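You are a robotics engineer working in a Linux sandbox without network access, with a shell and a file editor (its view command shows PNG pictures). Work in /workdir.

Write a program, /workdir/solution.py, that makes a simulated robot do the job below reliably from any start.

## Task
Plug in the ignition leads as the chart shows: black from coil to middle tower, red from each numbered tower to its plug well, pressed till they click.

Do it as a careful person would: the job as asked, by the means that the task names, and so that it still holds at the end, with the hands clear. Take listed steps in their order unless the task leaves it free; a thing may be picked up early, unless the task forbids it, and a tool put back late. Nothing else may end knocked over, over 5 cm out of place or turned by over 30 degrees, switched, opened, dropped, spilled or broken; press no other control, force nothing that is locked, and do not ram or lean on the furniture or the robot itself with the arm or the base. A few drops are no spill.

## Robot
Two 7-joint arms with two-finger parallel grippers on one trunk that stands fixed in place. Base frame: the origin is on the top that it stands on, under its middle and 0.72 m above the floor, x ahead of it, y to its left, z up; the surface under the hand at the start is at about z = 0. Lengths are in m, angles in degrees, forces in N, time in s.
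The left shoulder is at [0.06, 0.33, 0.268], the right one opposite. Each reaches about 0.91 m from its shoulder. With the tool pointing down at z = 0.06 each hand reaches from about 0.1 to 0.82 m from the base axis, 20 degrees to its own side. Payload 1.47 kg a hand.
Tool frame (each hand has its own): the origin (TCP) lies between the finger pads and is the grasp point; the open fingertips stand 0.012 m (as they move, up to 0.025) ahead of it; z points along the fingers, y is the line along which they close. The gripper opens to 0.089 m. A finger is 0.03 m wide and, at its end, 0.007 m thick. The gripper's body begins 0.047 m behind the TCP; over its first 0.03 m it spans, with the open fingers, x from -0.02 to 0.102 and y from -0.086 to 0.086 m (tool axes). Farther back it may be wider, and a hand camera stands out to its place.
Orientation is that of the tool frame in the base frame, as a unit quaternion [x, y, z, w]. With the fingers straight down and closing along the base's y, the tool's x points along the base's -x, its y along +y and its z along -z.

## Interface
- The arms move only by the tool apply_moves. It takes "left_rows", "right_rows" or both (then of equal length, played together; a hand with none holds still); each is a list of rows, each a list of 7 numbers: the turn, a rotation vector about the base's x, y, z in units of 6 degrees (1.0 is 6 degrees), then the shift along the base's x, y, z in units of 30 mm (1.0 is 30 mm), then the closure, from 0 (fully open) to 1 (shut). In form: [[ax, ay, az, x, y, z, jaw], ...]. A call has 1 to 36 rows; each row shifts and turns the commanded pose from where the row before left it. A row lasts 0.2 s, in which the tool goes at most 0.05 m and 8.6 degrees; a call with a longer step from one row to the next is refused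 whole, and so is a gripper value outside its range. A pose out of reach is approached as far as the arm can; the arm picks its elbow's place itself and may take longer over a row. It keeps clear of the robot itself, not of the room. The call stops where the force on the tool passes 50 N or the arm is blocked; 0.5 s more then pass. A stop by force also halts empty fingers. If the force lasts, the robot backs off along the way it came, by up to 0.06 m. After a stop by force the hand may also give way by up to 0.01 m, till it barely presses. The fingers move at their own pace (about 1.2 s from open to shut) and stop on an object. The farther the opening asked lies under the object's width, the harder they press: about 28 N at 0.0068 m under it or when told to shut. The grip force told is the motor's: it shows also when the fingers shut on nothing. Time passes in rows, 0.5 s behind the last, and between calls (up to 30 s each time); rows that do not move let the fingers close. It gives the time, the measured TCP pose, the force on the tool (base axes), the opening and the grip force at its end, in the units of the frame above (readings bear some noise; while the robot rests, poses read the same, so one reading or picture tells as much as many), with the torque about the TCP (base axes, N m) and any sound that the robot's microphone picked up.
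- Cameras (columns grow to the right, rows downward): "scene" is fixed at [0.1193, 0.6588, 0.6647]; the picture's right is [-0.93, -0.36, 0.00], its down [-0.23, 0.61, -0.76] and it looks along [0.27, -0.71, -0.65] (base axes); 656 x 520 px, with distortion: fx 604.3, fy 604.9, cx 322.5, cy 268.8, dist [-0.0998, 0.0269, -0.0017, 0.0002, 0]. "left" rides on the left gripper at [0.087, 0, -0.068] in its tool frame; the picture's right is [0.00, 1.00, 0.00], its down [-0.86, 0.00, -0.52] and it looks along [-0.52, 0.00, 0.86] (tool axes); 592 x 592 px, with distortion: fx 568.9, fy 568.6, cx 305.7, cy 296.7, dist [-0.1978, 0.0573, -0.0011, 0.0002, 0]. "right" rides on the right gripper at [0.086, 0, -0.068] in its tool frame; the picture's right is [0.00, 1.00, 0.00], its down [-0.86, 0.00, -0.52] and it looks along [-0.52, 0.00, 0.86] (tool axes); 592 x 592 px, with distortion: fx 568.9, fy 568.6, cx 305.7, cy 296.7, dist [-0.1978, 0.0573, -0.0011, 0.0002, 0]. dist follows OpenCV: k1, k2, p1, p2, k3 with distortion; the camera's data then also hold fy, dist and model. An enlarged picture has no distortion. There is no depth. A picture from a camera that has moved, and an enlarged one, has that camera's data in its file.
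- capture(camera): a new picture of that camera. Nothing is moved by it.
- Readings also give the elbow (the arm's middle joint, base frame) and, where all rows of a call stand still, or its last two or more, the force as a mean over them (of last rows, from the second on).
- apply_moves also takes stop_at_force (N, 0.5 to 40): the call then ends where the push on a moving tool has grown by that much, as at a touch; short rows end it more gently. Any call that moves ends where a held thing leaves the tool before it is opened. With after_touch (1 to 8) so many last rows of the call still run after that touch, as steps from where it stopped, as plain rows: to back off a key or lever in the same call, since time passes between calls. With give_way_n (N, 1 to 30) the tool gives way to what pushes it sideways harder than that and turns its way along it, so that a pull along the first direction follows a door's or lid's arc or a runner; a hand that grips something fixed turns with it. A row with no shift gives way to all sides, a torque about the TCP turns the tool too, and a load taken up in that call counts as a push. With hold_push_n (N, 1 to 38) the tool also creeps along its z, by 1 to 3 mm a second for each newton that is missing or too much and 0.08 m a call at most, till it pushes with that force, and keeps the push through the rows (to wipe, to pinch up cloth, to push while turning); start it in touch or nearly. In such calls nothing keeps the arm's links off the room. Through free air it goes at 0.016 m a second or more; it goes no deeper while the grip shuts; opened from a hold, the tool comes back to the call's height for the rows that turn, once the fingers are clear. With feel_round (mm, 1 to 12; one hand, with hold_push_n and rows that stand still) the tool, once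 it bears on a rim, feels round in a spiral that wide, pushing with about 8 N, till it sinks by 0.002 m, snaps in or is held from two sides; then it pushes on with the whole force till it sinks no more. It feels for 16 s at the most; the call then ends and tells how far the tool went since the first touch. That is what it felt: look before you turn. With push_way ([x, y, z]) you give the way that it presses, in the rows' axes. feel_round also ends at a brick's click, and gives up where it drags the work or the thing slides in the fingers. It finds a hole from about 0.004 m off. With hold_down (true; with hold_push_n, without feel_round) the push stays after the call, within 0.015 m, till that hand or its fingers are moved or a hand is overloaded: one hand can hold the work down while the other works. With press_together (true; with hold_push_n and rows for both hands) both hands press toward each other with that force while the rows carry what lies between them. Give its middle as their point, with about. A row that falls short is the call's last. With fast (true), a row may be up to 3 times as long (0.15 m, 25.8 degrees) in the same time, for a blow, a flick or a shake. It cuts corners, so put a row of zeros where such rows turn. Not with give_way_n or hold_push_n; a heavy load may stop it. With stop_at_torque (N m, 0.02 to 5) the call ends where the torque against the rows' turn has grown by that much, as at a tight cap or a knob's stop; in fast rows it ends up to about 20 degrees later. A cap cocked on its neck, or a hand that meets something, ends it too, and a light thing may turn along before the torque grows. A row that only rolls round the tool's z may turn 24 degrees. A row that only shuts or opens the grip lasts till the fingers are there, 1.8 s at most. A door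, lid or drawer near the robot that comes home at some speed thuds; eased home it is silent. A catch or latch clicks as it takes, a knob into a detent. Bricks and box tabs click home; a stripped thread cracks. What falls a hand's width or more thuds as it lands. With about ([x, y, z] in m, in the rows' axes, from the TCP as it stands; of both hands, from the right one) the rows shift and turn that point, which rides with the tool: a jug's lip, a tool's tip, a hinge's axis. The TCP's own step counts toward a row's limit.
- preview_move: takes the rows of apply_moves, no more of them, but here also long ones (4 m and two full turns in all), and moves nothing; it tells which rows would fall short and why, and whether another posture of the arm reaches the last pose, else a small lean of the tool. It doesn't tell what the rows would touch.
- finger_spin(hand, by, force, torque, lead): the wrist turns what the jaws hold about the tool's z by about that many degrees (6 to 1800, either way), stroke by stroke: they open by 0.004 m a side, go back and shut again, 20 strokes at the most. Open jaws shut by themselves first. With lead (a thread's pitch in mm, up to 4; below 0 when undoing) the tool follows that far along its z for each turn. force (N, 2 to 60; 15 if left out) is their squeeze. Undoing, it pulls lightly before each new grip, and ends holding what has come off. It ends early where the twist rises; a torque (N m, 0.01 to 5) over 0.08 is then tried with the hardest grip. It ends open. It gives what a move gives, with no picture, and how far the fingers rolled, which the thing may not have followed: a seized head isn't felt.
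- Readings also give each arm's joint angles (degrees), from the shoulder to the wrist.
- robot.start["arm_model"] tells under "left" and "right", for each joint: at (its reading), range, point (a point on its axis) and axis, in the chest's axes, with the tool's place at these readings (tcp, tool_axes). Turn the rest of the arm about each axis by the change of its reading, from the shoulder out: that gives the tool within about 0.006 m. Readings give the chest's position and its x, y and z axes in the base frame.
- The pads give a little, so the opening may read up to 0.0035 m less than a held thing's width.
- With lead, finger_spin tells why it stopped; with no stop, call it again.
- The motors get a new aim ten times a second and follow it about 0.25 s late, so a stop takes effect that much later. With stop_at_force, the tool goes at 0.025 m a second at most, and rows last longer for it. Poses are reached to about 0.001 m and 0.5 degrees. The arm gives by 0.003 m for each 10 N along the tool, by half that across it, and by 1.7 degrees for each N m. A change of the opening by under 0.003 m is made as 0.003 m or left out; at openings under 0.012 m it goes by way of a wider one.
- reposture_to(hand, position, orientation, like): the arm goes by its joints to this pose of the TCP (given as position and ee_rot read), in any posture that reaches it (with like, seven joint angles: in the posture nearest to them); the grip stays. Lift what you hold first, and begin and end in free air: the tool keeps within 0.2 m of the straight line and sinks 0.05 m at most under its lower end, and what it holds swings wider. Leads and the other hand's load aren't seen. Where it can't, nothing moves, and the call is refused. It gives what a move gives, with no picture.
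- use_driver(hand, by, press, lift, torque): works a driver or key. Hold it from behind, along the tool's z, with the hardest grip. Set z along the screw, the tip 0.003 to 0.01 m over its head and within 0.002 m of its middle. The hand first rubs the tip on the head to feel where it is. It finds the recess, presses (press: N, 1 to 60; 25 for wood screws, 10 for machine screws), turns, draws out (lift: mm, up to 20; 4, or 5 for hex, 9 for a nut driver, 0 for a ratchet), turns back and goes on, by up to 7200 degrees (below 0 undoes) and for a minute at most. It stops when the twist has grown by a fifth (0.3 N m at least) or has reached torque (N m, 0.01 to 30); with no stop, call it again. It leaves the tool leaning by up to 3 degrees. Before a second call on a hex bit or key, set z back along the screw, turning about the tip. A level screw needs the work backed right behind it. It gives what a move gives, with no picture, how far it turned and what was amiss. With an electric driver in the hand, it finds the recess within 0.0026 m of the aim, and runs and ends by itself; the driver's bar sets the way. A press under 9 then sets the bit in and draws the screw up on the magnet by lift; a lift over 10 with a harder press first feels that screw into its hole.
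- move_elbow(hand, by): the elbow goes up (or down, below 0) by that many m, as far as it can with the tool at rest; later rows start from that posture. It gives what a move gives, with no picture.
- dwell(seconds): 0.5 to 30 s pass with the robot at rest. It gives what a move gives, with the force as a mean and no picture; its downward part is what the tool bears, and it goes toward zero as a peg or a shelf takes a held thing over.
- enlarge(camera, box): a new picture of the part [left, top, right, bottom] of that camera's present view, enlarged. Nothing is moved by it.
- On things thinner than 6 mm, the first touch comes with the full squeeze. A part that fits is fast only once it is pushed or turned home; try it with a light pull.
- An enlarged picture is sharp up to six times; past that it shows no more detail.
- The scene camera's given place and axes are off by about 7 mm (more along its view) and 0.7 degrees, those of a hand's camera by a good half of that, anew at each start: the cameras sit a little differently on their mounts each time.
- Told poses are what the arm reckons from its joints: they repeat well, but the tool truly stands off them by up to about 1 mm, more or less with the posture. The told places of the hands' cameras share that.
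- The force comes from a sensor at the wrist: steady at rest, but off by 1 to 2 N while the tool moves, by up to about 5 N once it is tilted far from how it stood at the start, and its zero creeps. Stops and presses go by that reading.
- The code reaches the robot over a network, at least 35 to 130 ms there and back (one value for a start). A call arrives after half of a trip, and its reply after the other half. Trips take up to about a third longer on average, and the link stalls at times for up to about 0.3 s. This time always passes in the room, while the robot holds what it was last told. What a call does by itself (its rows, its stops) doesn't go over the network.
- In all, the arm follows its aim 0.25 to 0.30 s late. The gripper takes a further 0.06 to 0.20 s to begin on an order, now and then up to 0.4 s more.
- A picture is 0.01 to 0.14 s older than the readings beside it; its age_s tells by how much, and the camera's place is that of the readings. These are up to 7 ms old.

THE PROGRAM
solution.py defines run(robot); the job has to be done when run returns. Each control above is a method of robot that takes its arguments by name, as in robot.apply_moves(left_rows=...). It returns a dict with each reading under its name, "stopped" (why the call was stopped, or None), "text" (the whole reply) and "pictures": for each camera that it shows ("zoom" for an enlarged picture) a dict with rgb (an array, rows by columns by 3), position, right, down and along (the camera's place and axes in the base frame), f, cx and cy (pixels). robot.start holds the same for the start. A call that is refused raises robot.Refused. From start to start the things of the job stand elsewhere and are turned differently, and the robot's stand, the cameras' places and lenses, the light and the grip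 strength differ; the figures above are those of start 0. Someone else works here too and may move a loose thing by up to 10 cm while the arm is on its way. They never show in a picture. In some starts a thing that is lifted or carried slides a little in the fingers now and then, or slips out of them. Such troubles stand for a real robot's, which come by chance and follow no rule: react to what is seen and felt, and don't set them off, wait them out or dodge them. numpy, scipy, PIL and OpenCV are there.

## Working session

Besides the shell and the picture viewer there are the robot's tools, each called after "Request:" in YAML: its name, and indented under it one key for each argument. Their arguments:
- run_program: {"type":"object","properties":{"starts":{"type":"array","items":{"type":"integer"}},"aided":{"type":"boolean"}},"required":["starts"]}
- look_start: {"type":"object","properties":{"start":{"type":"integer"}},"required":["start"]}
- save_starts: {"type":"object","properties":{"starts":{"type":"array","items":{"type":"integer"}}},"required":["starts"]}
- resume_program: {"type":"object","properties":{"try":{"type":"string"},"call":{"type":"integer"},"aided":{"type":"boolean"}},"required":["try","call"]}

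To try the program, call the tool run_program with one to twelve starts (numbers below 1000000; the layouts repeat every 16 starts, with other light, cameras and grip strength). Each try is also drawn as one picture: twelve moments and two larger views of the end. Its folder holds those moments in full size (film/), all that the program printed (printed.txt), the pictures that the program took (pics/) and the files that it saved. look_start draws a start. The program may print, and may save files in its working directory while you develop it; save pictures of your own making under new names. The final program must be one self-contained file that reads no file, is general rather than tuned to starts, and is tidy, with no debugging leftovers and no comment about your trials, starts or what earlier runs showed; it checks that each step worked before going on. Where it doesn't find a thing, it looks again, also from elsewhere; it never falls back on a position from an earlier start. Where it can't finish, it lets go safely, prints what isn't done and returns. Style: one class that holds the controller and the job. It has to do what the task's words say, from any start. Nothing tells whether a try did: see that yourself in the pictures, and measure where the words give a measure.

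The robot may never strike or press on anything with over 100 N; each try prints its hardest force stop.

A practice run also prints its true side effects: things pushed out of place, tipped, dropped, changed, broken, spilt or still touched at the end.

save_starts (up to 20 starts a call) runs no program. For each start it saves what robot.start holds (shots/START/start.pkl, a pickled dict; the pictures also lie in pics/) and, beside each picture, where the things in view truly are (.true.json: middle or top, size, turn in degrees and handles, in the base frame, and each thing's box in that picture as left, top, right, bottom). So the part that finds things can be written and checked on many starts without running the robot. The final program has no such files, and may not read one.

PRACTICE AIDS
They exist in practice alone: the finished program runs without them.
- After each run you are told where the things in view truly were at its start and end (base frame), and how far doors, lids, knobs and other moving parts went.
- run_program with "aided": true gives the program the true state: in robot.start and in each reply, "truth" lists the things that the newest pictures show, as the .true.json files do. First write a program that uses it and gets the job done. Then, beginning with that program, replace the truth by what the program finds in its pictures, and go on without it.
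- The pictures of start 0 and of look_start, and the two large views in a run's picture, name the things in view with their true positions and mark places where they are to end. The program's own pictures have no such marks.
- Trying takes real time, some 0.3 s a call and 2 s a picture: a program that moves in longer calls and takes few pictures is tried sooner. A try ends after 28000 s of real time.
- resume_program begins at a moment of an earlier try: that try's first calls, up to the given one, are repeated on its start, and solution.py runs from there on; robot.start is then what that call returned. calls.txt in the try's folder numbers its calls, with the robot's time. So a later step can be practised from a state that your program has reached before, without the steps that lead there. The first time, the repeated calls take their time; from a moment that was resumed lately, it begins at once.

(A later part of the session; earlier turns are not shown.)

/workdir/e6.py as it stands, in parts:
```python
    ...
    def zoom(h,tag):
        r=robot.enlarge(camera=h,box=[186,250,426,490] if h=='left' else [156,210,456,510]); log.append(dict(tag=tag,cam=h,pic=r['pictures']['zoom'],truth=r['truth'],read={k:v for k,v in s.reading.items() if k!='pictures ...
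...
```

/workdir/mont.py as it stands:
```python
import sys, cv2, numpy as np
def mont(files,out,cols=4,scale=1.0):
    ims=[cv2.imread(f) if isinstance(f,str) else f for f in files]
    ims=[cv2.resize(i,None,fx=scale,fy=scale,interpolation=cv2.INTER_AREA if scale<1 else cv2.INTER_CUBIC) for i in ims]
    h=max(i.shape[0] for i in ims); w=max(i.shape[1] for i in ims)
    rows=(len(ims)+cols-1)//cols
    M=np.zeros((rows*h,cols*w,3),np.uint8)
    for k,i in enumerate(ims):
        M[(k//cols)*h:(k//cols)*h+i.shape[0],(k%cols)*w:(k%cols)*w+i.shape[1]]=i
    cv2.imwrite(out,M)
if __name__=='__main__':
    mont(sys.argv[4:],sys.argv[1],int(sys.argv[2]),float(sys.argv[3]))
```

Request:
run_program:
  starts: [224,225,226,228,230,231,232,233,234,235,236,237]

```text
start 224: the program ran to its end; ended at 666 s after 385 calls; force stops 0; side effects: none; picture: runs/023_start224/film.png
truly, at the start (base frame, m): coil lead middle [0.167, -0.025, 0.005]; short lead boot middle [0.175, 0.115, 0.009], turned 25.0 degrees; spark plug lead middle [0.226, -0.054, 0.005]; short lead boot middle [0.24, 0.13, 0.009], turned 168.0 degrees; long lead boot middle [0.203, -0.246, 0.009], turned -14.0 degrees; spark plug lead middle [0.262, 0.067, 0.005]; short lead boot middle [0.265, 0.252, 0.009], turned 4.0 degrees; long lead boot middle [0.256, -0.126, 0.009], turned 179.0 degrees; spark plug lead middle [0.302, -0.007, 0.005]; short lead boot middle [0.31, 0.177, 0.009], turned -1.0 degrees; long lead boot middle [0.294, -0.2, 0.009], turned 180.0 degrees; ignition chart middle [0.61, 0.009, 0.133], turned -95.0 degrees; ignition rig middle [0.42, 0.06, 0.046], turned -100.0 degrees
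truly, at the end (base frame, m): coil lead middle [0.451, 0.163, 0.176]; short lead boot middle [0.448, 0.218, 0.104], turned -78.0 degrees; short lead boot middle [0.432, 0.121, 0.102], turned -111.0 degrees; spark plug lead middle [0.409, 0.054, 0.18]; short lead boot middle [0.401, 0.127, 0.098], turned -16.0 degrees; long lead boot middle [0.411, 0.006, 0.063], turned -178.0 degrees; spark plug lead middle [0.419, 0.016, 0.18]; short lead boot middle [0.441, 0.093, 0.099], turned 31.0 degrees; long lead boot middle [0.403, -0.043, 0.063], turned 170.0 degrees; spark plug lead middle [0.426, 0.024, 0.162]; short lead boot middle [0.449, 0.144, 0.099], turned -21.0 degrees; long lead boot middle [0.394, -0.092, 0.063], turned -144.0 degrees; ignition rig middle [0.42, 0.06, 0.046], turned -100.0 degrees
Setback: the left hand has no hold on its boot.
All leads are plugged in.

start 225: the program ran to its end; ended at 587 s after 342 calls; force stops 0; side effects: none; picture: runs/023_start225/film.png
truly, at the start (base frame, m): coil lead middle [0.193, 0.043, 0.005]; short lead boot middle [0.183, 0.182, 0.009], turned 15.0 degrees; spark plug lead middle [0.27, 0.118, 0.005]; short lead boot middle [0.287, 0.302, 0.009], turned 172.0 degrees; long lead boot middle [0.235, -0.071, 0.009], turned -14.0 degrees; spark plug lead middle [0.265, 0.058, 0.011]; short lead boot middle [0.193, 0.228, 0.009], turned 23.0 degrees; long lead boot middle [0.325, -0.125, 0.009], turned -163.0 degrees; spark plug lead middle [0.339, 0.032, 0.005]; short lead boot middle [0.33, 0.217, 0.009], turned 4.0 degrees; long lead boot middle [0.348, -0.16, 0.009], turned -175.0 degrees; ignition rig middle [0.425, -0.013, 0.046], turned -86.0 degrees; ignition chart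 middle [0.609, 0.076, 0.133], turned -83.0 degrees
truly, at the end (base frame, m): coil lead middle [0.434, 0.095, 0.175]; short lead boot middle [0.415, 0.147, 0.104], turned -52.0 degrees; short lead boot middle [0.422, 0.048, 0.102], turned -120.0 degrees; spark plug lead middle [0.431, -0.054, 0.179]; short lead boot middle [0.437, 0.024, 0.098], turned 43.0 degrees; long lead boot middle [0.432, -0.118, 0.063], turned 165.0 degrees; spark plug lead middle [0.439, -0.047, 0.161]; short lead boot middle [0.434, 0.075, 0.099], turned 120.0 degrees; long lead boot middle [0.436, -0.168, 0.064], turned 84.0 degrees; spark plug lead middle [0.412, -0.016, 0.182]; short lead boot middle [0.391, 0.047, 0.098], turned -29.0 degrees; long lead boot middle [0.429, -0.068, 0.064], turned -114.0 degrees; ignition rig middle [0.425, -0.013, 0.046], turned -86.0 degrees
All leads are plugged in.

start 226: the program ran to its end; ended at 643 s after 375 calls; force stops 0; side effects: none; picture: runs/023_start226/film.png
truly, at the start (base frame, m): coil lead middle [0.148, 0.037, 0.005]; short lead boot middle [0.171, 0.175, 0.009], turned 18.0 degrees; short lead boot middle [0.124, -0.1, 0.009], turned 168.0 degrees; spark plug lead middle [0.283, -0.16, 0.005]; short lead boot middle [0.267, 0.024, 0.009], turned 6.0 degrees; long lead boot middle [0.298, -0.353, 0.009], turned -173.0 degrees; spark plug lead middle [0.247, -0.021, 0.005]; short lead boot middle [0.25, 0.164, 0.009], turned 0.0 degrees; long lead boot middle [0.243, -0.214, 0.009], turned -179.0 degrees; spark plug lead middle [0.309, -0.073, 0.005]; short lead boot middle [0.294, 0.111, 0.009], turned 6.0 degrees; long lead boot middle [0.323, -0.265, 0.009], turned -174.0 degrees;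 ignition chart middle [0.593, -0.015, 0.133], turned -86.0 degrees; ignition rig middle [0.403, -0.043, 0.046], turned -90.0 degrees; fuse box lid middle [0.333, -0.585, 0.03], turned -86.0 degrees
truly, at the end (base frame, m): coil lead middle [0.416, 0.063, 0.176]; short lead boot middle [0.404, 0.117, 0.104], turned -58.0 degrees; short lead boot middle [0.404, 0.018, 0.102], turned -124.0 degrees; spark plug lead middle [0.414, -0.078, 0.162]; short lead boot middle [0.418, 0.044, 0.098], turned -5.0 degrees; long lead boot middle [0.402, -0.198, 0.065], turned -117.0 degrees; spark plug lead middle [0.408, -0.088, 0.18]; short lead boot middle [0.417, -0.008, 0.098], turned 27.0 degrees; long lead boot middle [0.402, -0.149, 0.064], turned -171.0 degrees; spark plug lead middle [0.391, -0.052, 0.181]; short lead boot middle [0.373, 0.019, 0.098], turned -25.0 degrees; long lead boot middle [0.402, -0.099, 0.063], turned -146.0 degrees; ignition rig middle [0.403, -0.043, 0.046], turned -90.0 degrees
Setback: no way for the right hand to carry its boot.
Setback: no way for the right hand to carry its boot.
Setback: no way for the right hand to carry its boot.
Setback: no way for the right hand to carry its boot.
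Setback: no way for the right hand to carry its boot.
Setback: no way for the right hand to carry its boot.
Setback: no way for the right hand to carry its boot.
All leads are plugged in.

start 228: the program ran to its end; ended at 634 s after 369 calls; force stops 0; side effects: none; picture: runs/023_start228/film.png
truly, at the start (base frame, m): coil lead middle [0.11, -0.068, 0.005]; short lead boot middle [0.091, 0.07, 0.009], turned 36.0 degrees; short lead boot middle [0.128, -0.206, 0.009], turned -174.0 degrees; spark plug lead middle [0.193, -0.061, 0.005]; short lead boot middle [0.217, 0.122, 0.009], turned -6.0 degrees; long lead boot middle [0.168, -0.252, 0.009], turned 174.0 degrees; spark plug lead middle [0.235, -0.146, 0.005]; short lead boot middle [0.257, 0.037, 0.009], turned -6.0 degrees; long lead boot middle [0.211, -0.337, 0.009], turned 175.0 degrees; spark plug lead middle [0.299, -0.027, 0.005]; short lead boot middle [0.338, 0.154, 0.009], turned -11.0 degrees; long lead boot middle [0.257, -0.215, 0.009], turned 170.0 degrees; ignition rig middle [0.381, -0.147, 0.046], turned -95.0 degrees; ignition chart middle [0.573, -0.152, 0.133], turned -98.0 degrees; fuse box lid middle [0.205, -0.643, 0.03], turned -98.0 degrees
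truly, at the end (base frame, m): coil lead middle [0.402, -0.042, 0.176]; short lead boot middle [0.395, 0.013, 0.104], turned -71.0 degrees; short lead boot middle [0.387, -0.086, 0.102], turned -128.0 degrees; spark plug lead middle [0.368, -0.156, 0.18]; short lead boot middle [0.356, -0.083, 0.098], turned -35.0 degrees; long lead boot middle [0.376, -0.202, 0.063], turned 162.0 degrees; spark plug lead middle [0.389, -0.183, 0.162]; short lead boot middle [0.402, -0.061, 0.098], turned -33.0 degrees; long lead boot middle [0.368, -0.301, 0.064], turned -128.0 degrees; spark plug lead middle [0.381, -0.191, 0.179]; short lead boot middle [0.398, -0.112, 0.098], turned 29.0 degrees; long lead boot middle [0.372, -0.252, 0.063], turned 160.0 degrees; ignition rig middle [0.381, -0.147, 0.046], turned -95.0 degrees; ignition chart middle [0.573, -0.152, 0.133], turned -98.0 degrees
All leads are plugged in.

start 230: the program ran to its end; ended at 703 s after 386 calls; force stops 0; side effects: none; picture: runs/023_start230/film.png
truly, at the start (base frame, m): coil lead middle [0.279, 0.097, 0.032]; short lead boot middle [0.153, 0.149, 0.009], turned 45.0 degrees; short lead boot middle [0.397, 0.046, 0.083], turned -177.0 degrees; spark plug lead middle [0.176, -0.047, 0.01]; short lead boot middle [0.126, 0.13, 0.008], turned -167.0 degrees; long lead boot middle [0.259, -0.22, 0.009], turned 28.0 degrees; spark plug lead middle [0.274, -0.029, 0.005]; short lead boot middle [0.243, 0.153, 0.009], turned 11.0 degrees; long lead boot middle [0.306, -0.219, 0.009], turned -168.0 degrees; spark plug lead middle [0.323, -0.02, 0.005]; short lead boot middle [0.29, 0.161, 0.009], turned 11.0 degrees; long lead boot middle [0.356, -0.211, 0.009],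 turned -168.0 degrees; ignition chart middle [0.598, 0.057, 0.133], turned -81.0 degrees; ignition rig middle [0.414, 0.023, 0.046], turned -85.0 degrees
truly, at the end (base frame, m): coil lead middle [0.416, 0.132, 0.176]; short lead boot middle [0.401, 0.183, 0.104], turned -80.0 degrees; short lead boot middle [0.409, 0.085, 0.102], turned -87.0 degrees; spark plug lead middle [0.398, 0.019, 0.182]; short lead boot middle [0.379, 0.082, 0.098], turned -97.0 degrees; long lead boot middle [0.418, -0.032, 0.063], turned -86.0 degrees; spark plug lead middle [0.421, -0.02, 0.179]; short lead boot middle [0.425, 0.06, 0.098], turned 49.0 degrees; long lead boot middle [0.422, -0.082, 0.064], turned 167.0 degrees; spark plug lead middle [0.428, -0.012, 0.162]; short lead boot middle [0.421, 0.112, 0.098], turned -24.0 degrees; long lead boot middle [0.427, -0.131, 0.063], turned -133.0 degrees; ignition rig middle [0.414, 0.023, 0.046], turned -85.0 degrees
Setback: the left hand has no hold on its boot.
All leads are plugged in.

start 231: the program ran to its end; ended at 604 s after 350 calls; force stops 0; side effects: none; picture: runs/023_start231/film.png
truly, at the start (base frame, m): coil lead middle [0.165, -0.17, 0.005]; short lead boot middle [0.136, -0.034, 0.009], turned 40.0 degrees; short lead boot middle [0.194, -0.306, 0.009], turned -170.0 degrees; spark plug lead middle [0.223, -0.048, 0.005]; short lead boot middle [0.186, 0.133, 0.009], turned 13.0 degrees; long lead boot middle [0.262, -0.237, 0.009], turned -166.0 degrees; spark plug lead middle [0.273, -0.082, 0.005]; short lead boot middle [0.236, 0.099, 0.009], turned 13.0 degrees; long lead boot middle [0.311, -0.271, 0.009], turned -166.0 degrees; spark plug lead middle [0.333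, -0.133, 0.005]; short lead boot middle [0.291, 0.046, 0.009], turned 9.0 degrees; long lead boot middle [0.403, -0.312, 0.009], turned -153.0 degrees; ignition rig middle [0.401, -0.01, 0.046], turned -83.0 degrees; ignition chart middle [0.594, -0.01, 0.133], turned -79.0 degrees
truly, at the end (base frame, m): coil lead middle [0.4, 0.098, 0.176]; short lead boot middle [0.381, 0.15, 0.104], turned -43.0 degrees; short lead boot middle [0.394, 0.052, 0.102], turned -117.0 degrees; spark plug lead middle [0.412, -0.052, 0.179]; short lead boot middle [0.411, 0.028, 0.098], turned 49.0 degrees; long lead boot middle [0.414, -0.114, 0.063], turned -158.0 degrees; spark plug lead middle [0.391, -0.02, 0.181]; short lead boot middle [0.363, 0.048, 0.098], turned -15.0 degrees; long lead boot middle [0.408, -0.064, 0.063], turned 178.0 degrees; spark plug lead middle [0.417, -0.044, 0.162]; short lead boot middle [0.404, 0.079, 0.098], turned -19.0 degrees; long lead boot middle [0.42, -0.163, 0.063], turned -127.0 degrees; ignition rig middle [0.401, -0.01, 0.046], turned -83.0 degrees
All leads are plugged in.

start 232: the program ran to its end; ended at 588 s after 340 calls; force stops 0; side effects: none; picture: runs/023_start232/film.png
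truly, at the start (base frame, m): coil lead middle [0.171, 0.1, 0.005]; short lead boot middle [0.147, -0.038, 0.009], turned 168.0 degrees; spark plug lead middle [0.226, -0.108, 0.005]; short lead boot middle [0.187, 0.073, 0.009], turned -177.0 degrees; long lead boot middle [0.256, -0.298, 0.009], turned 6.0 degrees; spark plug lead middle [0.222, -0.043, 0.008]; short lead boot middle [0.254, 0.139, 0.008], turned -10.0 degrees; long lead boot middle [0.173, -0.23, 0.009], turned 166.0 degrees; spark plug lead middle [0.293, 0.073, 0.005]; long lead boot middle [0.272, -0.119, 0.009], turned 176.0 degrees; ignition rig middle [0.395, 0.01, 0.046], turned -97.0 degrees; ignition chart middle [0.575, -0.071, 0.133], turned -94.0 degrees
truly, at the end (base frame, m): coil lead middle [0.422, 0.114, 0.177]; short lead boot middle [0.416, 0.17, 0.105], turned -68.0 degrees; short lead boot middle [0.404, 0.071, 0.102], turned -133.0 degrees; spark plug lead middle [0.386, 0.005, 0.181]; short lead boot middle [0.373, 0.076, 0.098], turned 24.0 degrees; long lead boot middle [0.388, -0.044, 0.063], turned 177.0 degrees; spark plug lead middle [0.391, -0.027, 0.179]; short lead boot middle [0.414, 0.044, 0.098], turned 134.0 degrees; long lead boot middle [0.382, -0.094, 0.063], turned 49.0 degrees; spark plug lead middle [0.401, -0.026, 0.162]; short lead boot middle [0.421, 0.095, 0.099], turned -9.0 degrees; long lead boot middle [0.375, -0.143, 0.063], turned -124.0 degrees; ignition rig middle [0.395, 0.01, 0.046], turned -97.0 degrees
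All leads are plugged in.

start 233: the program ran to its end; ended at 634 s after 378 calls; force stops 0; side effects: none; picture: runs/023_start233/film.png
truly, at the start (base frame, m): coil lead middle [0.181, -0.042, 0.005]; short lead boot middle [0.159, 0.096, 0.009], turned 19.0 degrees; short lead boot middle [0.204, -0.18, 0.009], turned -173.0 degrees; spark plug lead middle [0.378, -0.129, 0.005]; short lead boot middle [0.328, 0.049, 0.008], turned 18.0 degrees; long lead boot middle [0.418, -0.318, 0.008], turned -169.0 degrees; spark plug lead middle [0.269, 0.045, 0.005]; short lead boot middle [0.258, 0.23, 0.009], turned 5.0 degrees; long lead boot middle [0.28, -0.147, 0.009], turned -174.0 degrees; spark plug lead middle [0.344, 0.106, 0.011]; short lead boot middle [0.39, 0.282, 0.009], turned -13.0 degrees; long lead boot middle [0.253, -0.06, 0.01], turned 164.0 degrees; ignition chart middle [0.607, 0.031, 0.133], turned -81.0 degrees; ignition rig middle [0.45, -0.04, 0.049], turned -81.0 degrees
truly, at the end (base frame, m): coil lead middle [0.457, 0.07, 0.176]; short lead boot middle [0.438, 0.122, 0.104], turned -49.0 degrees; short lead boot middle [0.451, 0.024, 0.102], turned -119.0 degrees; spark plug lead middle [0.449, -0.045, 0.181]; short lead boot middle [0.42, 0.021, 0.098], turned -22.0 degrees; long lead boot middle [0.464, -0.092, 0.063], turned -148.0 degrees; spark plug lead middle [0.471, -0.072, 0.162]; short lead boot middle [0.461, 0.051, 0.098], turned 8.0 degrees; long lead boot middle [0.476, -0.191, 0.063], turned -133.0 degrees; spark plug lead middle [0.468, -0.076, 0.18]; short lead boot middle [0.467, 0.0, 0.098], turned -70.0 degrees; long lead boot middle [0.47, -0.142, 0.063], turned -57.0 degrees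; ignition rig middle [0.457, -0.038, 0.046], turned -83.0 degrees
All leads are plugged in.

start 234: the program ran to its end; ended at 613 s after 354 calls; force stops 0; side effects: none; picture: runs/023_start234/film.png
truly, at the start (base frame, m): coil lead middle [0.149, -0.04, 0.005]; short lead boot middle [0.109, 0.094, 0.009], turned 45.0 degrees; short lead boot middle [0.188, -0.173, 0.009], turned -166.0 degrees; spark plug lead middle [0.21, 0.021, 0.005]; short lead boot middle [0.157, 0.197, 0.009], turned 18.0 degrees; long lead boot middle [0.265, -0.165, 0.009], turned -162.0 degrees; spark plug lead middle [0.28, -0.06, 0.005]; short lead boot middle [0.258, 0.123, 0.009], turned 8.0 degrees; long lead boot middle [0.302, -0.252, 0.009], turned -171.0 degrees; spark plug lead middle [0.326, -0.076, 0.005]; short lead boot middle [0.307, 0.107, 0.009], turned 7.0 degrees; long lead boot middle [0.346, -0.268, 0.009], turned -172.0 degrees; ignition rig middle [0.423, 0.022, 0.046], turned -75.0 degrees; ignition chart middle [0.615, 0.021, 0.133], turned -80.0 degrees; fuse box lid middle [0.418, -0.573, 0.03], turned -80.0 degrees
truly, at the end (base frame, m): coil lead middle [0.407, 0.128, 0.176]; short lead boot middle [0.381, 0.177, 0.104], turned -54.0 degrees; short lead boot middle [0.407, 0.082, 0.103], turned -110.0 degrees; spark plug lead middle [0.439, -0.019, 0.179]; short lead boot middle [0.427, 0.061, 0.098], turned 59.0 degrees; long lead boot middle [0.45, -0.079, 0.063], turned -154.0 degrees; spark plug lead middle [0.443, -0.009, 0.162]; short lead boot middle [0.413, 0.111, 0.098], turned 20.0 degrees; long lead boot middle [0.463, -0.127, 0.063], turned -125.0 degrees; spark plug lead middle [0.413, 0.011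, 0.181]; short lead boot middle [0.377, 0.074, 0.098], turned -6.0 degrees; long lead boot middle [0.437, -0.031, 0.063], turned -155.0 degrees; ignition rig middle [0.423, 0.022, 0.046], turned -75.0 degrees
All leads are plugged in.

start 235: the program ran to its end; ended at 607 s after 348 calls; force stops 0; side effects: none; picture: runs/023_start235/film.png
truly, at the start (base frame, m): coil lead middle [0.157, -0.053, 0.005]; short lead boot middle [0.173, 0.085, 0.009], turned 22.0 degrees; short lead boot middle [0.14, -0.192, 0.009], turned 171.0 degrees; spark plug lead middle [0.239, 0.155, 0.005]; long lead boot middle [0.273, -0.035, 0.008], turned -169.0 degrees; spark plug lead middle [0.258, 0.075, 0.013]; short lead boot middle [0.296, 0.255, 0.009], turned 167.0 degrees; long lead boot middle [0.237, -0.116, 0.008], turned -6.0 degrees; spark plug lead middle [0.285, -0.028, 0.005]; short lead boot middle [0.269, 0.156, 0.009], turned 6.0 degrees; long lead boot middle [0.301, -0.22, 0.009], turned -175.0 degrees; ignition rig middle [0.402, 0.027, 0.046], turned -80.0 degrees; ignition chart middle [0.587, 0.077, 0.133], turned -85.0 degrees
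truly, at the end (base frame, m): coil lead middle [0.397, 0.134, 0.176]; short lead boot middle [0.375, 0.185, 0.104], turned -57.0 degrees; short lead boot middle [0.393, 0.088, 0.102], turned -114.0 degrees; spark plug lead middle [0.392, 0.017, 0.181]; short lead boot middle [0.362, 0.083, 0.098], turned -13.0 degrees; long lead boot middle [0.412, -0.027, 0.063], turned -158.0 degrees; spark plug lead middle [0.416, -0.017, 0.179]; short lead boot middle [0.41, 0.065, 0.098], turned 36.0 degrees; long lead boot middle [0.421, -0.077, 0.063], turned -164.0 degrees; spark plug lead middle [0.42, -0.006, 0.161]; short lead boot middle [0.401, 0.116, 0.098], turned 17.0 degrees; long lead boot middle [0.429, -0.125, 0.063], turned -131.0 degrees; ignition rig middle [0.402, 0.027, 0.046], turned -80.0 degrees
All leads are plugged in.

start 236: the program ran to its end; ended at 650 s after 380 calls; force stops 0; side effects: none; picture: runs/023_start236/film.png
truly, at the start (base frame, m): coil lead middle [0.169, 0.176, 0.005]; short lead boot middle [0.155, 0.315, 0.009], turned 34.0 degrees; spark plug lead middle [0.236, 0.148, 0.005]; short lead boot middle [0.221, 0.332, 0.009], turned 6.0 degrees; long lead boot middle [0.251, -0.044, 0.009], turned -173.0 degrees; spark plug lead middle [0.288, 0.045, 0.005]; short lead boot middle [0.277, 0.229, 0.009], turned 5.0 degrees; long lead boot middle [0.299, -0.148, 0.009], turned -175.0 degrees; spark plug lead middle [0.316, 0.176, 0.005]; short lead boot middle [0.306, 0.361, 0.009], turned 4.0 degrees; long lead boot middle [0.326, -0.016, 0.009], turned -175.0 degrees; ignition rig middle [0.424, 0.085, 0.046], turned -84.0 degrees; ignition chart middle [0.603, 0.169, 0.133], turned -82.0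 degrees
truly, at the end (base frame, m): coil lead middle [0.425, 0.192, 0.177]; short lead boot middle [0.407, 0.245, 0.105], turned -50.0 degrees; short lead boot middle [0.419, 0.146, 0.102], turned -117.0 degrees; spark plug lead middle [0.416, 0.076, 0.181]; short lead boot middle [0.388, 0.144, 0.098], turned 6.0 degrees; long lead boot middle [0.43, 0.03, 0.064], turned -159.0 degrees; spark plug lead middle [0.44, 0.05, 0.162]; short lead boot middle [0.429, 0.174, 0.099], turned -22.0 degrees; long lead boot middle [0.441, -0.069, 0.063], turned -132.0 degrees; spark plug lead middle [0.436, 0.043, 0.179]; short lead boot middle [0.435, 0.122, 0.098], turned 38.0 degrees; long lead boot middle [0.436, -0.019, 0.063], turned -157.0 degrees; ignition rig middle [0.424, 0.085, 0.046], turned -84.0 degrees
Setback: the right hand has no hold on its boot.
All leads are plugged in.

start 237: the program ran to its end; ended at 613 s after 372 calls; force stops 0; side effects: none; picture: runs/023_start237/film.png
truly, at the start (base frame, m): coil lead middle [0.175, 0.016, 0.005]; short lead boot middle [0.153, 0.154, 0.009], turned 38.0 degrees; short lead boot middle [0.198, -0.121, 0.009], turned -173.0 degrees; spark plug lead middle [0.236, 0.089, 0.005]; long lead boot middle [0.262, -0.102, 0.009], turned -170.0 degrees; spark plug lead middle [0.273, 0.104, 0.005]; long lead boot middle [0.304, -0.086, 0.009], turned -169.0 degrees; spark plug lead middle [0.323, 0.067, 0.005]; short lead boot middle [0.287, 0.248, 0.009], turned 13.0 degrees; long lead boot middle [0.361, -0.122, 0.009], turned -167.0 degrees; ignition chart middle [0.6, 0.142, 0.133], turned -83.0 degrees; ignition rig middle [0.41, 0.143, 0.046], turned -78.0 degrees
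truly, at the end (base frame, m): coil lead middle [0.401, 0.25, 0.176]; short lead boot middle [0.378, 0.301, 0.104], turned -45.0 degrees; short lead boot middle [0.399, 0.204, 0.102], turned -107.0 degrees; spark plug lead middle [0.429, 0.111, 0.162]; short lead boot middle [0.407, 0.232, 0.098], turned -17.0 degrees; long lead boot middle [0.441, -0.008, 0.063], turned -128.0 degrees; spark plug lead middle [0.424, 0.102, 0.179]; short lead boot middle [0.417, 0.181, 0.098], turned 48.0 degrees; long lead boot middle [0.431, 0.04, 0.063], turned -153.0 degrees; spark plug lead middle [0.4, 0.133, 0.181]; short lead boot middle [0.368, 0.198, 0.098], turned -3.0 degrees; long lead boot middle [0.421, 0.089, 0.064], turned -155.0 degrees; ignition rig middle [0.41, 0.143, 0.046], turned -78.0 degrees
All leads are plugged in.
```

```bash
cd /workdir; ls runs/023_start226 runs/023_start226/pics | head -90 | tr '\n' ' '; echo; sed -n 95,250p runs/023_start226/calls.txt | cut -c1-150
```

```text
runs/023_start226: calls.txt film film.png pics printed.txt solution.py  runs/023_start226/pics: 000_left.json 000_left.png 000_right.json 000_right.png 000_scene.json 000_scene.png 003_left.json 003_left.png 007_right.json 007_right.png 013_left.json 013_left.png 015_left.json 015_left.png 017_left.json 017_left.png 021_right.json 021_right.png 024_right.json 024_right.png 026_right.json 026_right.png 029_left.json 029_left.png 031_right.json 031_right.png 038_left.json 038_left.png 040_left.json 040_left.png 052_right.json 052_right.png 056_right.json 056_right.png 058_right.json 058_right.png 074_zoom.json 074_zoom.png 075_zoom.json 075_zoom.png 095_zoom.json 095_zoom.png 096_zoom.json 096_zoom.png 117_left.json 117_left.png 121_right.json 121_right.png 126_right.json 126_right.png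 128_right.json 128_right.png 138_left.json 138_left.png 141_left.json 141_left.png 144_left.json 144_left.png 159_zoom.json 159_zoom.png 160_zoom.json 160_zoom.png 180_zoom.json 180_zoom.png 181_zoom.json 181_zoom.png 203_left.json 203_left.png 207_right.json 207_right.png 214_right.json 214_right.png 216_right.json 216_right.png 228_left.json 228_left.png 233_left.json 233_left.png 235_left.json 235_left.png 273_zoom.json 
95 164.4 s reposture_to
96 165.8 s reposture_to
97 167.6 s apply_moves
98 167.7 s capture
99 171.1 s reposture_to
100 172.9 s apply_moves
101 177.1 s reposture_to
102 177.2 s capture
103 178.8 s apply_moves
104 178.9 s capture
105 180.7 s apply_moves
106 182.1 s apply_moves
107 183.7 s apply_moves
108 186.7 s reposture_to
109 188.1 s reposture_to
110 196.6 s dwell
111 198.7 s reposture_to
112 198.8 s capture
113 201.3 s apply_moves
114 205.5 s reposture_to
115 205.5 s capture
116 207.8 s apply_moves
117 207.8 s capture
118 209.7 s apply_moves
119 211.2 s apply_moves
120 215.0 s reposture_to
121 216.9 s reposture_to
122 217.9 s reposture_to
123 218.9 s reposture_to
124 221.3 s reposture_to
125 222.4 s reposture_to
126 223.8 s reposture_to
127 225.4 s reposture_to
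128 226.4 s reposture_to
129 227.7 s reposture_to
130 229.9 s apply_moves
131 229.9 s enlarge
132 230.0 s enlarge
133 230.9 s apply_moves
134 233.1 s apply_moves
135 234.8 s apply_moves
136 236.6 s apply_moves
137 238.4 s apply_moves
138 239.9 s apply_moves
139 241.3 s apply_moves
140 242.7 s apply_moves
141 244.2 s apply_moves
142 245.6 s apply_moves
143 247.5 s apply_moves
144 249.0 s apply_moves
145 251.5 s reposture_to
146 253.4 s reposture_to
147 255.6 s apply_moves
148 257.9 s reposture_to
149 257.9 s enlarge
150 258.0 s enlarge
151 258.9 s apply_moves
152 261.1 s apply_moves
153 262.4 s apply_moves
154 263.8 s apply_moves
155 265.2 s apply_moves
156 266.6 s apply_moves
157 267.9 s apply_moves
158 269.7 s apply_moves
159 270.9 s apply_moves
160 272.2 s apply_moves
161 273.8 s apply_moves
162 276.1 s reposture_to
163 277.8 s reposture_to
164 278.9 s reposture_to
165 281.1 s reposture_to
166 283.4 s reposture_to
167 285.2 s reposture_to
168 286.6 s reposture_to
169 288.4 s apply_moves
170 288.4 s capture
171 290.0 s reposture_to
172 291.4 s reposture_to
173 293.2 s apply_moves
174 293.2 s capture
175 296.1 s reposture_to
176 297.9 s apply_moves
177 303.1 s reposture_to
178 304.7 s reposture_to
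179 306.3 s reposture_to
180 306.3 s capture
181 308.0 s apply_moves
182 308.0 s capture
183 309.9 s apply_moves
184 311.2 s apply_moves
185 312.8 s apply_moves
186 316.3 s reposture_to
187 317.6 s reposture_to
188 318.8 s reposture_to
189 320.2 s reposture_to
190 321.2 s reposture_to
191 329.7 s dwell
192 331.9 s reposture_to
193 332.0 s capture
194 334.4 s apply_moves
195 339.0 s reposture_to
196 341.4 s reposture_to
197 341.4 s capture
198 343.1 s apply_moves
199 343.1 s capture
200 344.9 s apply_moves
201 346.3 s apply_moves
202 350.0 s reposture_to
203 352.6 s reposture_to
204 353.6 s reposture_to
205 355.0 s reposture_to
206 357.4 s reposture_to
207 362.6 s reposture_to
208 364.1 s reposture_to
209 365.5 s reposture_to
210 370.0 s reposture_to
211 375.1 s reposture_to
212 376.0 s reposture_to
213 377.3 s reposture_to
214 381.4 s reposture_to
215 382.2 s reposture_to
216 383.9 s reposture_to
217 387.9 s apply_moves
218 389.0 s apply_moves
219 390.7 s apply_moves
220 392.5 s reposture_to
221 393.7 s reposture_to
222 394.9 s reposture_to
223 396.9 s apply_moves
224 401.3 s reposture_to
225 407.8 s reposture_to
226 411.2 s reposture_to
227 412.9 s reposture_to
228 413.9 s reposture_to
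229 416.3 s apply_moves
230 416.3 s enlarge
231 416.4 s enlarge
232 417.3 s apply_moves
233 419.5 s apply_moves
234 421.2 s apply_moves
235 423.0 s apply_moves
236 424.8 s apply_moves
237 426.4 s apply_moves
238 427.7 s apply_moves
239 429.1 s apply_moves
240 430.5 s apply_moves
241 432.1 s apply_moves
242 433.0 s apply_moves
243 434.6 s apply_moves
244 437.6 s reposture_to
245 440.1 s reposture_to
246 442.3 s reposture_to
247 443.5 s reposture_to
248 444.6 s reposture_to
249 447.0 s apply_moves
250 449.3 s reposture_to
```

```bash
cd /workdir && python3 - <<'E'
import glob,cv2
from mont import mont
F=sorted(glob.glob('runs/023_start226/pics/*zoom.png')); print([f[-12:-9] for f in F])
ims=[cv2.resize(cv2.imread(f),(592,592)) for f in F if f[-12:-9] in('159','160','273','274')]+[cv2.resize(cv2.imread(f),(592,592)) for f in F[12:14]]
mont(ims,'v/a.png',3,.9)
E
ls runs/023_start226/film; grep -h "seat well" runs/0*/log.txt | awk '{$1="";$2="";print}' | sed -E 's/array|[][(),]/ /g' | awk 'NF==8{printf "%.1f\n",$8}' | sort -n | uniq -c | tr '\n' ';'
```

```text
['074', '075', '095', '096', '159', '160', '180', '181', '273', '274', '297', '298', '362', '363', '390', '391', '415', '416', '417', '418', '419', '420', '421', '422']
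00_0s.png
01_27s.png
02_56s.png
03_95s.png
04_120s.png
05_150s.png
06_197s.png
07_244s.png
08_303s.png
09_423s.png
10_532s.png
11_643s.png
     77 -0.5;      1 0.2;     41 0.5;      1 1.5;
```

View /workdir/v/a.png

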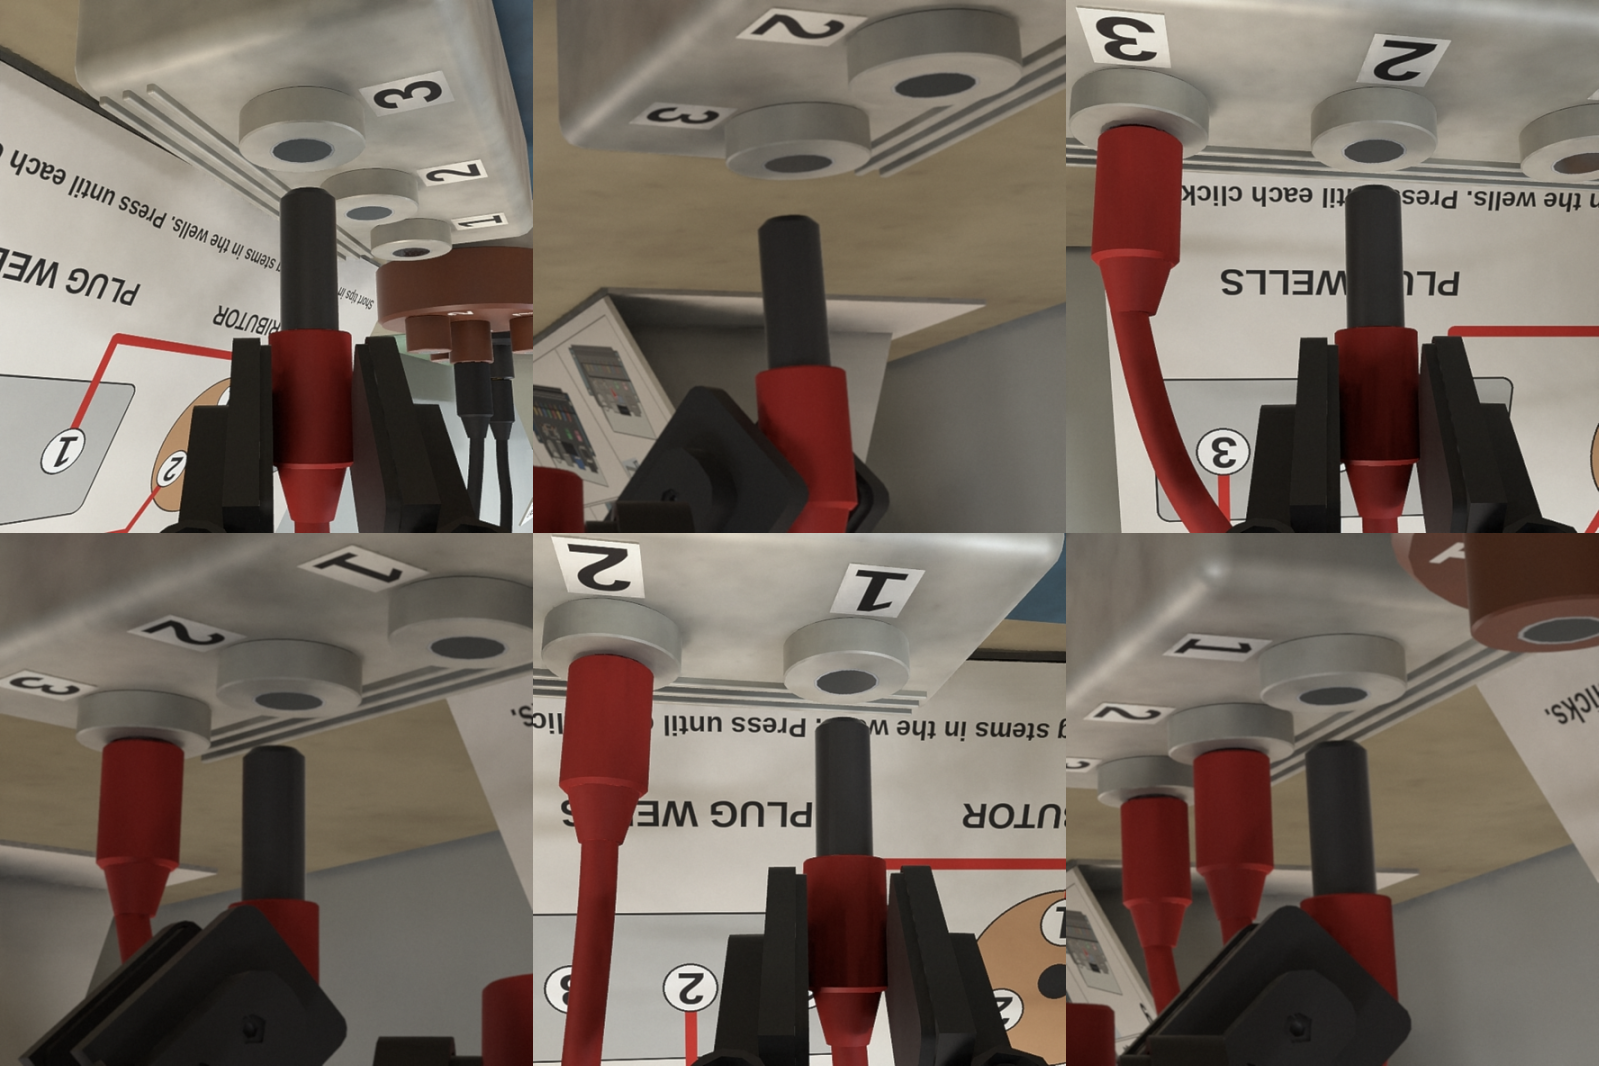

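```bash
cd /workdir && cat fake.py; echo ----; cat fall.sh; echo ----; cat t_lay.py; tail -20 f1.txt
```

```text
"""kinematic dry run of the job: no physics, perception from the truth"""
from off import *
import json,copy,os
def truth_of(n):
    T={}
    for f in glob.glob('shots/%d/pics/*.true.json'%n)+glob.glob('shots/%d/pics/*.true.json'%(n+16)):
        J=json.load(open(f)); J=J if isinstance(J,list) else [v for v in J.values() if isinstance(v,list)][0]
        for t in J: T[(t['name'],tuple(np.round(t['centre'],2)))]=t
    return list(T.values())
class KinRobot:
    class Refused(Exception): pass
    def __init__(r,n): r.start=pickle.load(open('shots/%d/start.pkl'%n,'rb')); r.state={k:v for k,v in r.start.items()}; r.state['stopped']=None; r.n=0; r.log=[]
    def put(r,h,q):
        (p,),(R,)=r.s.forward(h,q)[:2]; r.state=dict(r.state); r.n+=1
        r.state.update({h+'_position':p,h+'_ee_rot':Rotation.from_matrix(R).as_quat(),h+'_joint angles':np.degrees(q)}); r.log.append((h,np.degrees(q).round())); return r.state
    def reposture_to(r,hand,position,like,orientation): return r.put(hand,np.radians(like))
    def dwell(r,seconds): return r.state
    def apply_moves(r,**k):
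        for h in HANDS:
            if h+'_rows' in k:
                q=np.radians(r.state[h+'_joint angles']); (p,),(R,)=r.s.forward(h,q)[:2]
                for row in k[h+'_rows']:
                    p=p+np.array(row[3:6])*.03; R=Rotation.from_rotvec(np.array(row[:3])*6,degrees=True).as_matrix()@R
                    Q=r.s.solve(h,p,R,q[None])[0]
                    if len(Q): q=Q[0]
                r.put(h,q); r.state[h+'_width']=max(.0167,.0888*(1-row[6]))
        return r.state
class Dry(LeadFitter):
    def __init__(s,n):
        r=KinRobot(n); super().__init__(r); r.s=s; T=truth_of(n); s.notes=[]
        g=[t for t in T if 'rig' in t['name']][0]; s.true_rig=Record(place=np.array(g['centre'])*[1,1,0],axes=turn(UP,g['yaw']))
        s.B=s.distinct([Record(score=.7,**vars(b)) for b in true_boots(T)])
    def view_of(s,h,p): return s.look(h)
    def look(s,h,box=None):
        p,R=s.pose(h); return Record(hand=h,place=p+R@CAMERA_PLACE,colour=np.ones((2,2,3)),free=np.ones((2,2)))
    def look_at(s,h,*a):
        v=super().look_at(h,*a)
        if v is None: s.notes.append('nolook %s %s'%(h,np.round(a[2])))
        return v
    def spot_rig(s,v): return copy.deepcopy(s.true_rig)
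    def fit_rig(s,*a,**k): return copy.deepcopy(s.true_rig)
    def lying_boots(s,v,kind): return [b for b in s.B if b.kind==kind and b.place[2]<.03 and v.hand=='left']
    def crowding(s,v,b): return s.random.uniform(0,.1)
    def fit_boot(s,v,b,*a): return b
    def laid_flat(s,b,v): return b
    def boots_around(s,v,kind,place):
        hb=s.held_boot(OTHER[v.hand]); d=turn(UP,s.random.normal(0,8))@unit(-s.pose(OTHER[v.hand])[1][:,0]*[1,1,0]); k=kind=='black'; t=np.radians(41 if k else 15)
        return [Record(kind=kind,score=.7,place=hb.place+d*(.247 if k else .22)-UP*(.07 if k else .17),axis=d*np.sin(t)-UP*np.cos(t))]
    def take(s,h,b,*a):
        ok=super().take(h,b,*a); s.notes.append('%s%s'%(h[0].upper() if b.place[2]<.03 else h[0],'' if ok else '!'))
        if ok and hasattr(b,'lead'): s.B=[o for o in s.B if o.lead!=b.lead]
        return ok
    def aim(s,h,name): pass
    def approach(s,*a):
        t=super().approach(*a)
        if t and t[2]: s.notes.append('tw%d'%t[2])
        return t
    verbose=False
    def plan(s,h,stops,ahead=()):
        r=super().plan(h,stops,ahead); stops=[*stops,*ahead]
        if s.verbose:
            import inspect; who=[f.function for f in inspect.stack()[1:4]]
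            def d(st):
                z=st.axes[:,2]; y=st.axes[:,1]; hd=heading_of(np.cross(y,UP)); return '%s h%.0f l%.0f'%((st.place*100).round(),hd,np.degrees(np.arctan2(z@turn(UP,hd)[:,0],-z[2])))
            if r is None:
                keep=copy.deepcopy(s.random)
                print('FAIL',h,who,np.degrees(s.joints(h)).round())
                for st in stops: print('    ',d(st),len(s.postures_at(h,st,s.joints(h)[None])[0]),len(s.postures_at(h,s.stop(st.place,st.axes),s.joints(h)[None])[0]))
                s.random=keep
            elif s.verbose>1: print('ok',h,who,'%.1f'%r.cost,d(stops[0]),np.degrees(r.postures[0]).round(),np.degrees(r.postures[-1]).round())
        return r
    def enter(s,h,name): return True
    def check_sockets(s): s.survey()
    def looking_at(s,*a): s.la=a[1:]; return super().looking_at(*a)
    def watch(s,h,name):
        super().watch(h,name)
        if abs(s.la[1]-heading_of(s.rig.axes[:,0])-SOCKETS[name].watch[0])>1: s.notes.append('watch%s'%np.round(s.la))
    def press_home(s,h,name,rest):
        p,R=s.pose(h); ok=s.go_straight(h,p-UP*(HOVER+KINDS[SOCKETS[name].kind].tip_length+.01),R,pace=.01)
        s.notes.append(name[0]+name[-1]+('' if ok else '!')); s.seats[name]=np.degrees(s.joints(h)).round(); return True
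if __name__=='__main__':
    for n in map(int,sys.argv[1:]):
        s=Dry(n); s.verbose=int(os.environ.get('V',0)); s.seats={}; t=time.time()
        try: s.run()
        except RuntimeError as e: s.notes.append(str(e))
        print(n,len(s.B),s.true_rig.place[:2],round(heading_of(s.true_rig.axes[:,0])),' '.join(s.notes),'calls',s.robot.n,'%.0fs'%(time.time()-t),flush=True)
        if len(sys.argv)==2:
            for k,v in s.seats.items(): print(k,v)
----
(OMP_NUM_THREADS=1 OPENBLAS_NUM_THREADS=1 python3 fake.py 0 1 2 3 4 5 6 7 > f1.txt 2>&1 & OMP_NUM_THREADS=1 OPENBLAS_NUM_THREADS=1 python3 fake.py 8 9 10 11 12 13 14 15 >f2.txt 2>&1; wait; cat f1.txt f2.txt | grep -v "^All leads" | uniq | cut -c1-200)
----
from off import *
ims=[]
for n,k in ((1,2),(1,13),(6,2),(6,7),(13,9),(9,7),(12,2),(11,13),(14,2),(13,13)):
    s,L=load('data/cal%d.pkl'%n,n); table_colour(s,L); l=L[k]; y=s.layers(l['view'])
    ims+=[bgr(l),(np.dstack([np.maximum(y['dark'],0),np.maximum(y['brass'],y['blue']*.5),np.maximum(y['red'],y['brown']*.5)])*255*(.3+.7*l['view'].free[...,None])).astype(np.uint8)]
    print(n,s.table_colour)
mont(ims,'v/a.jpg',6,.5)
All leads are plugged in.
0 0 [0.42 0.06] -100 R l mr cl R l w3 t3 R l w2 t2 L r w1 t1 calls 222 57s
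All leads are plugged in.
1 0 [ 0.42 -0.01] -86 R l mr cl L r w3 t3 L r w2 t2 tw-18 L r w1 t1 calls 209 51s
All leads are plugged in.
2 0 [ 0.4  -0.04] -90 R l mr cl R l w3 t3 R l w2 t2 L r w1 t1 calls 211 55s
All leads are plugged in.
3 0 [0.41 0.02] -92 R l mr cl L r w3 t3 R l w2 t2 tw-4 L r w1 t1 calls 205 55s
Setback: the right hand did not get down to the boot.
All leads are plugged in.
4 0 [ 0.38 -0.15] -95 R l mr cl R l w3 t3 L r w2 t2 L r w1 t1 calls 232 63s
All leads are plugged in.
5 0 [ 0.45 -0.04] -95 R l mr cl L r w3 t3 L r w2 t2 R l w1 t1 calls 210 54s
All leads are plugged in.
6 0 [0.41 0.02] -85 L r mr cl L r w3 t3 L r w2 t2 R l w1 t1 calls 209 56s
All leads are plugged in.
7 0 [ 0.4  -0.01] -83 R l mr cl L r w3 t3 R l w2 t2 L r w1 t1 calls 209 57s
```

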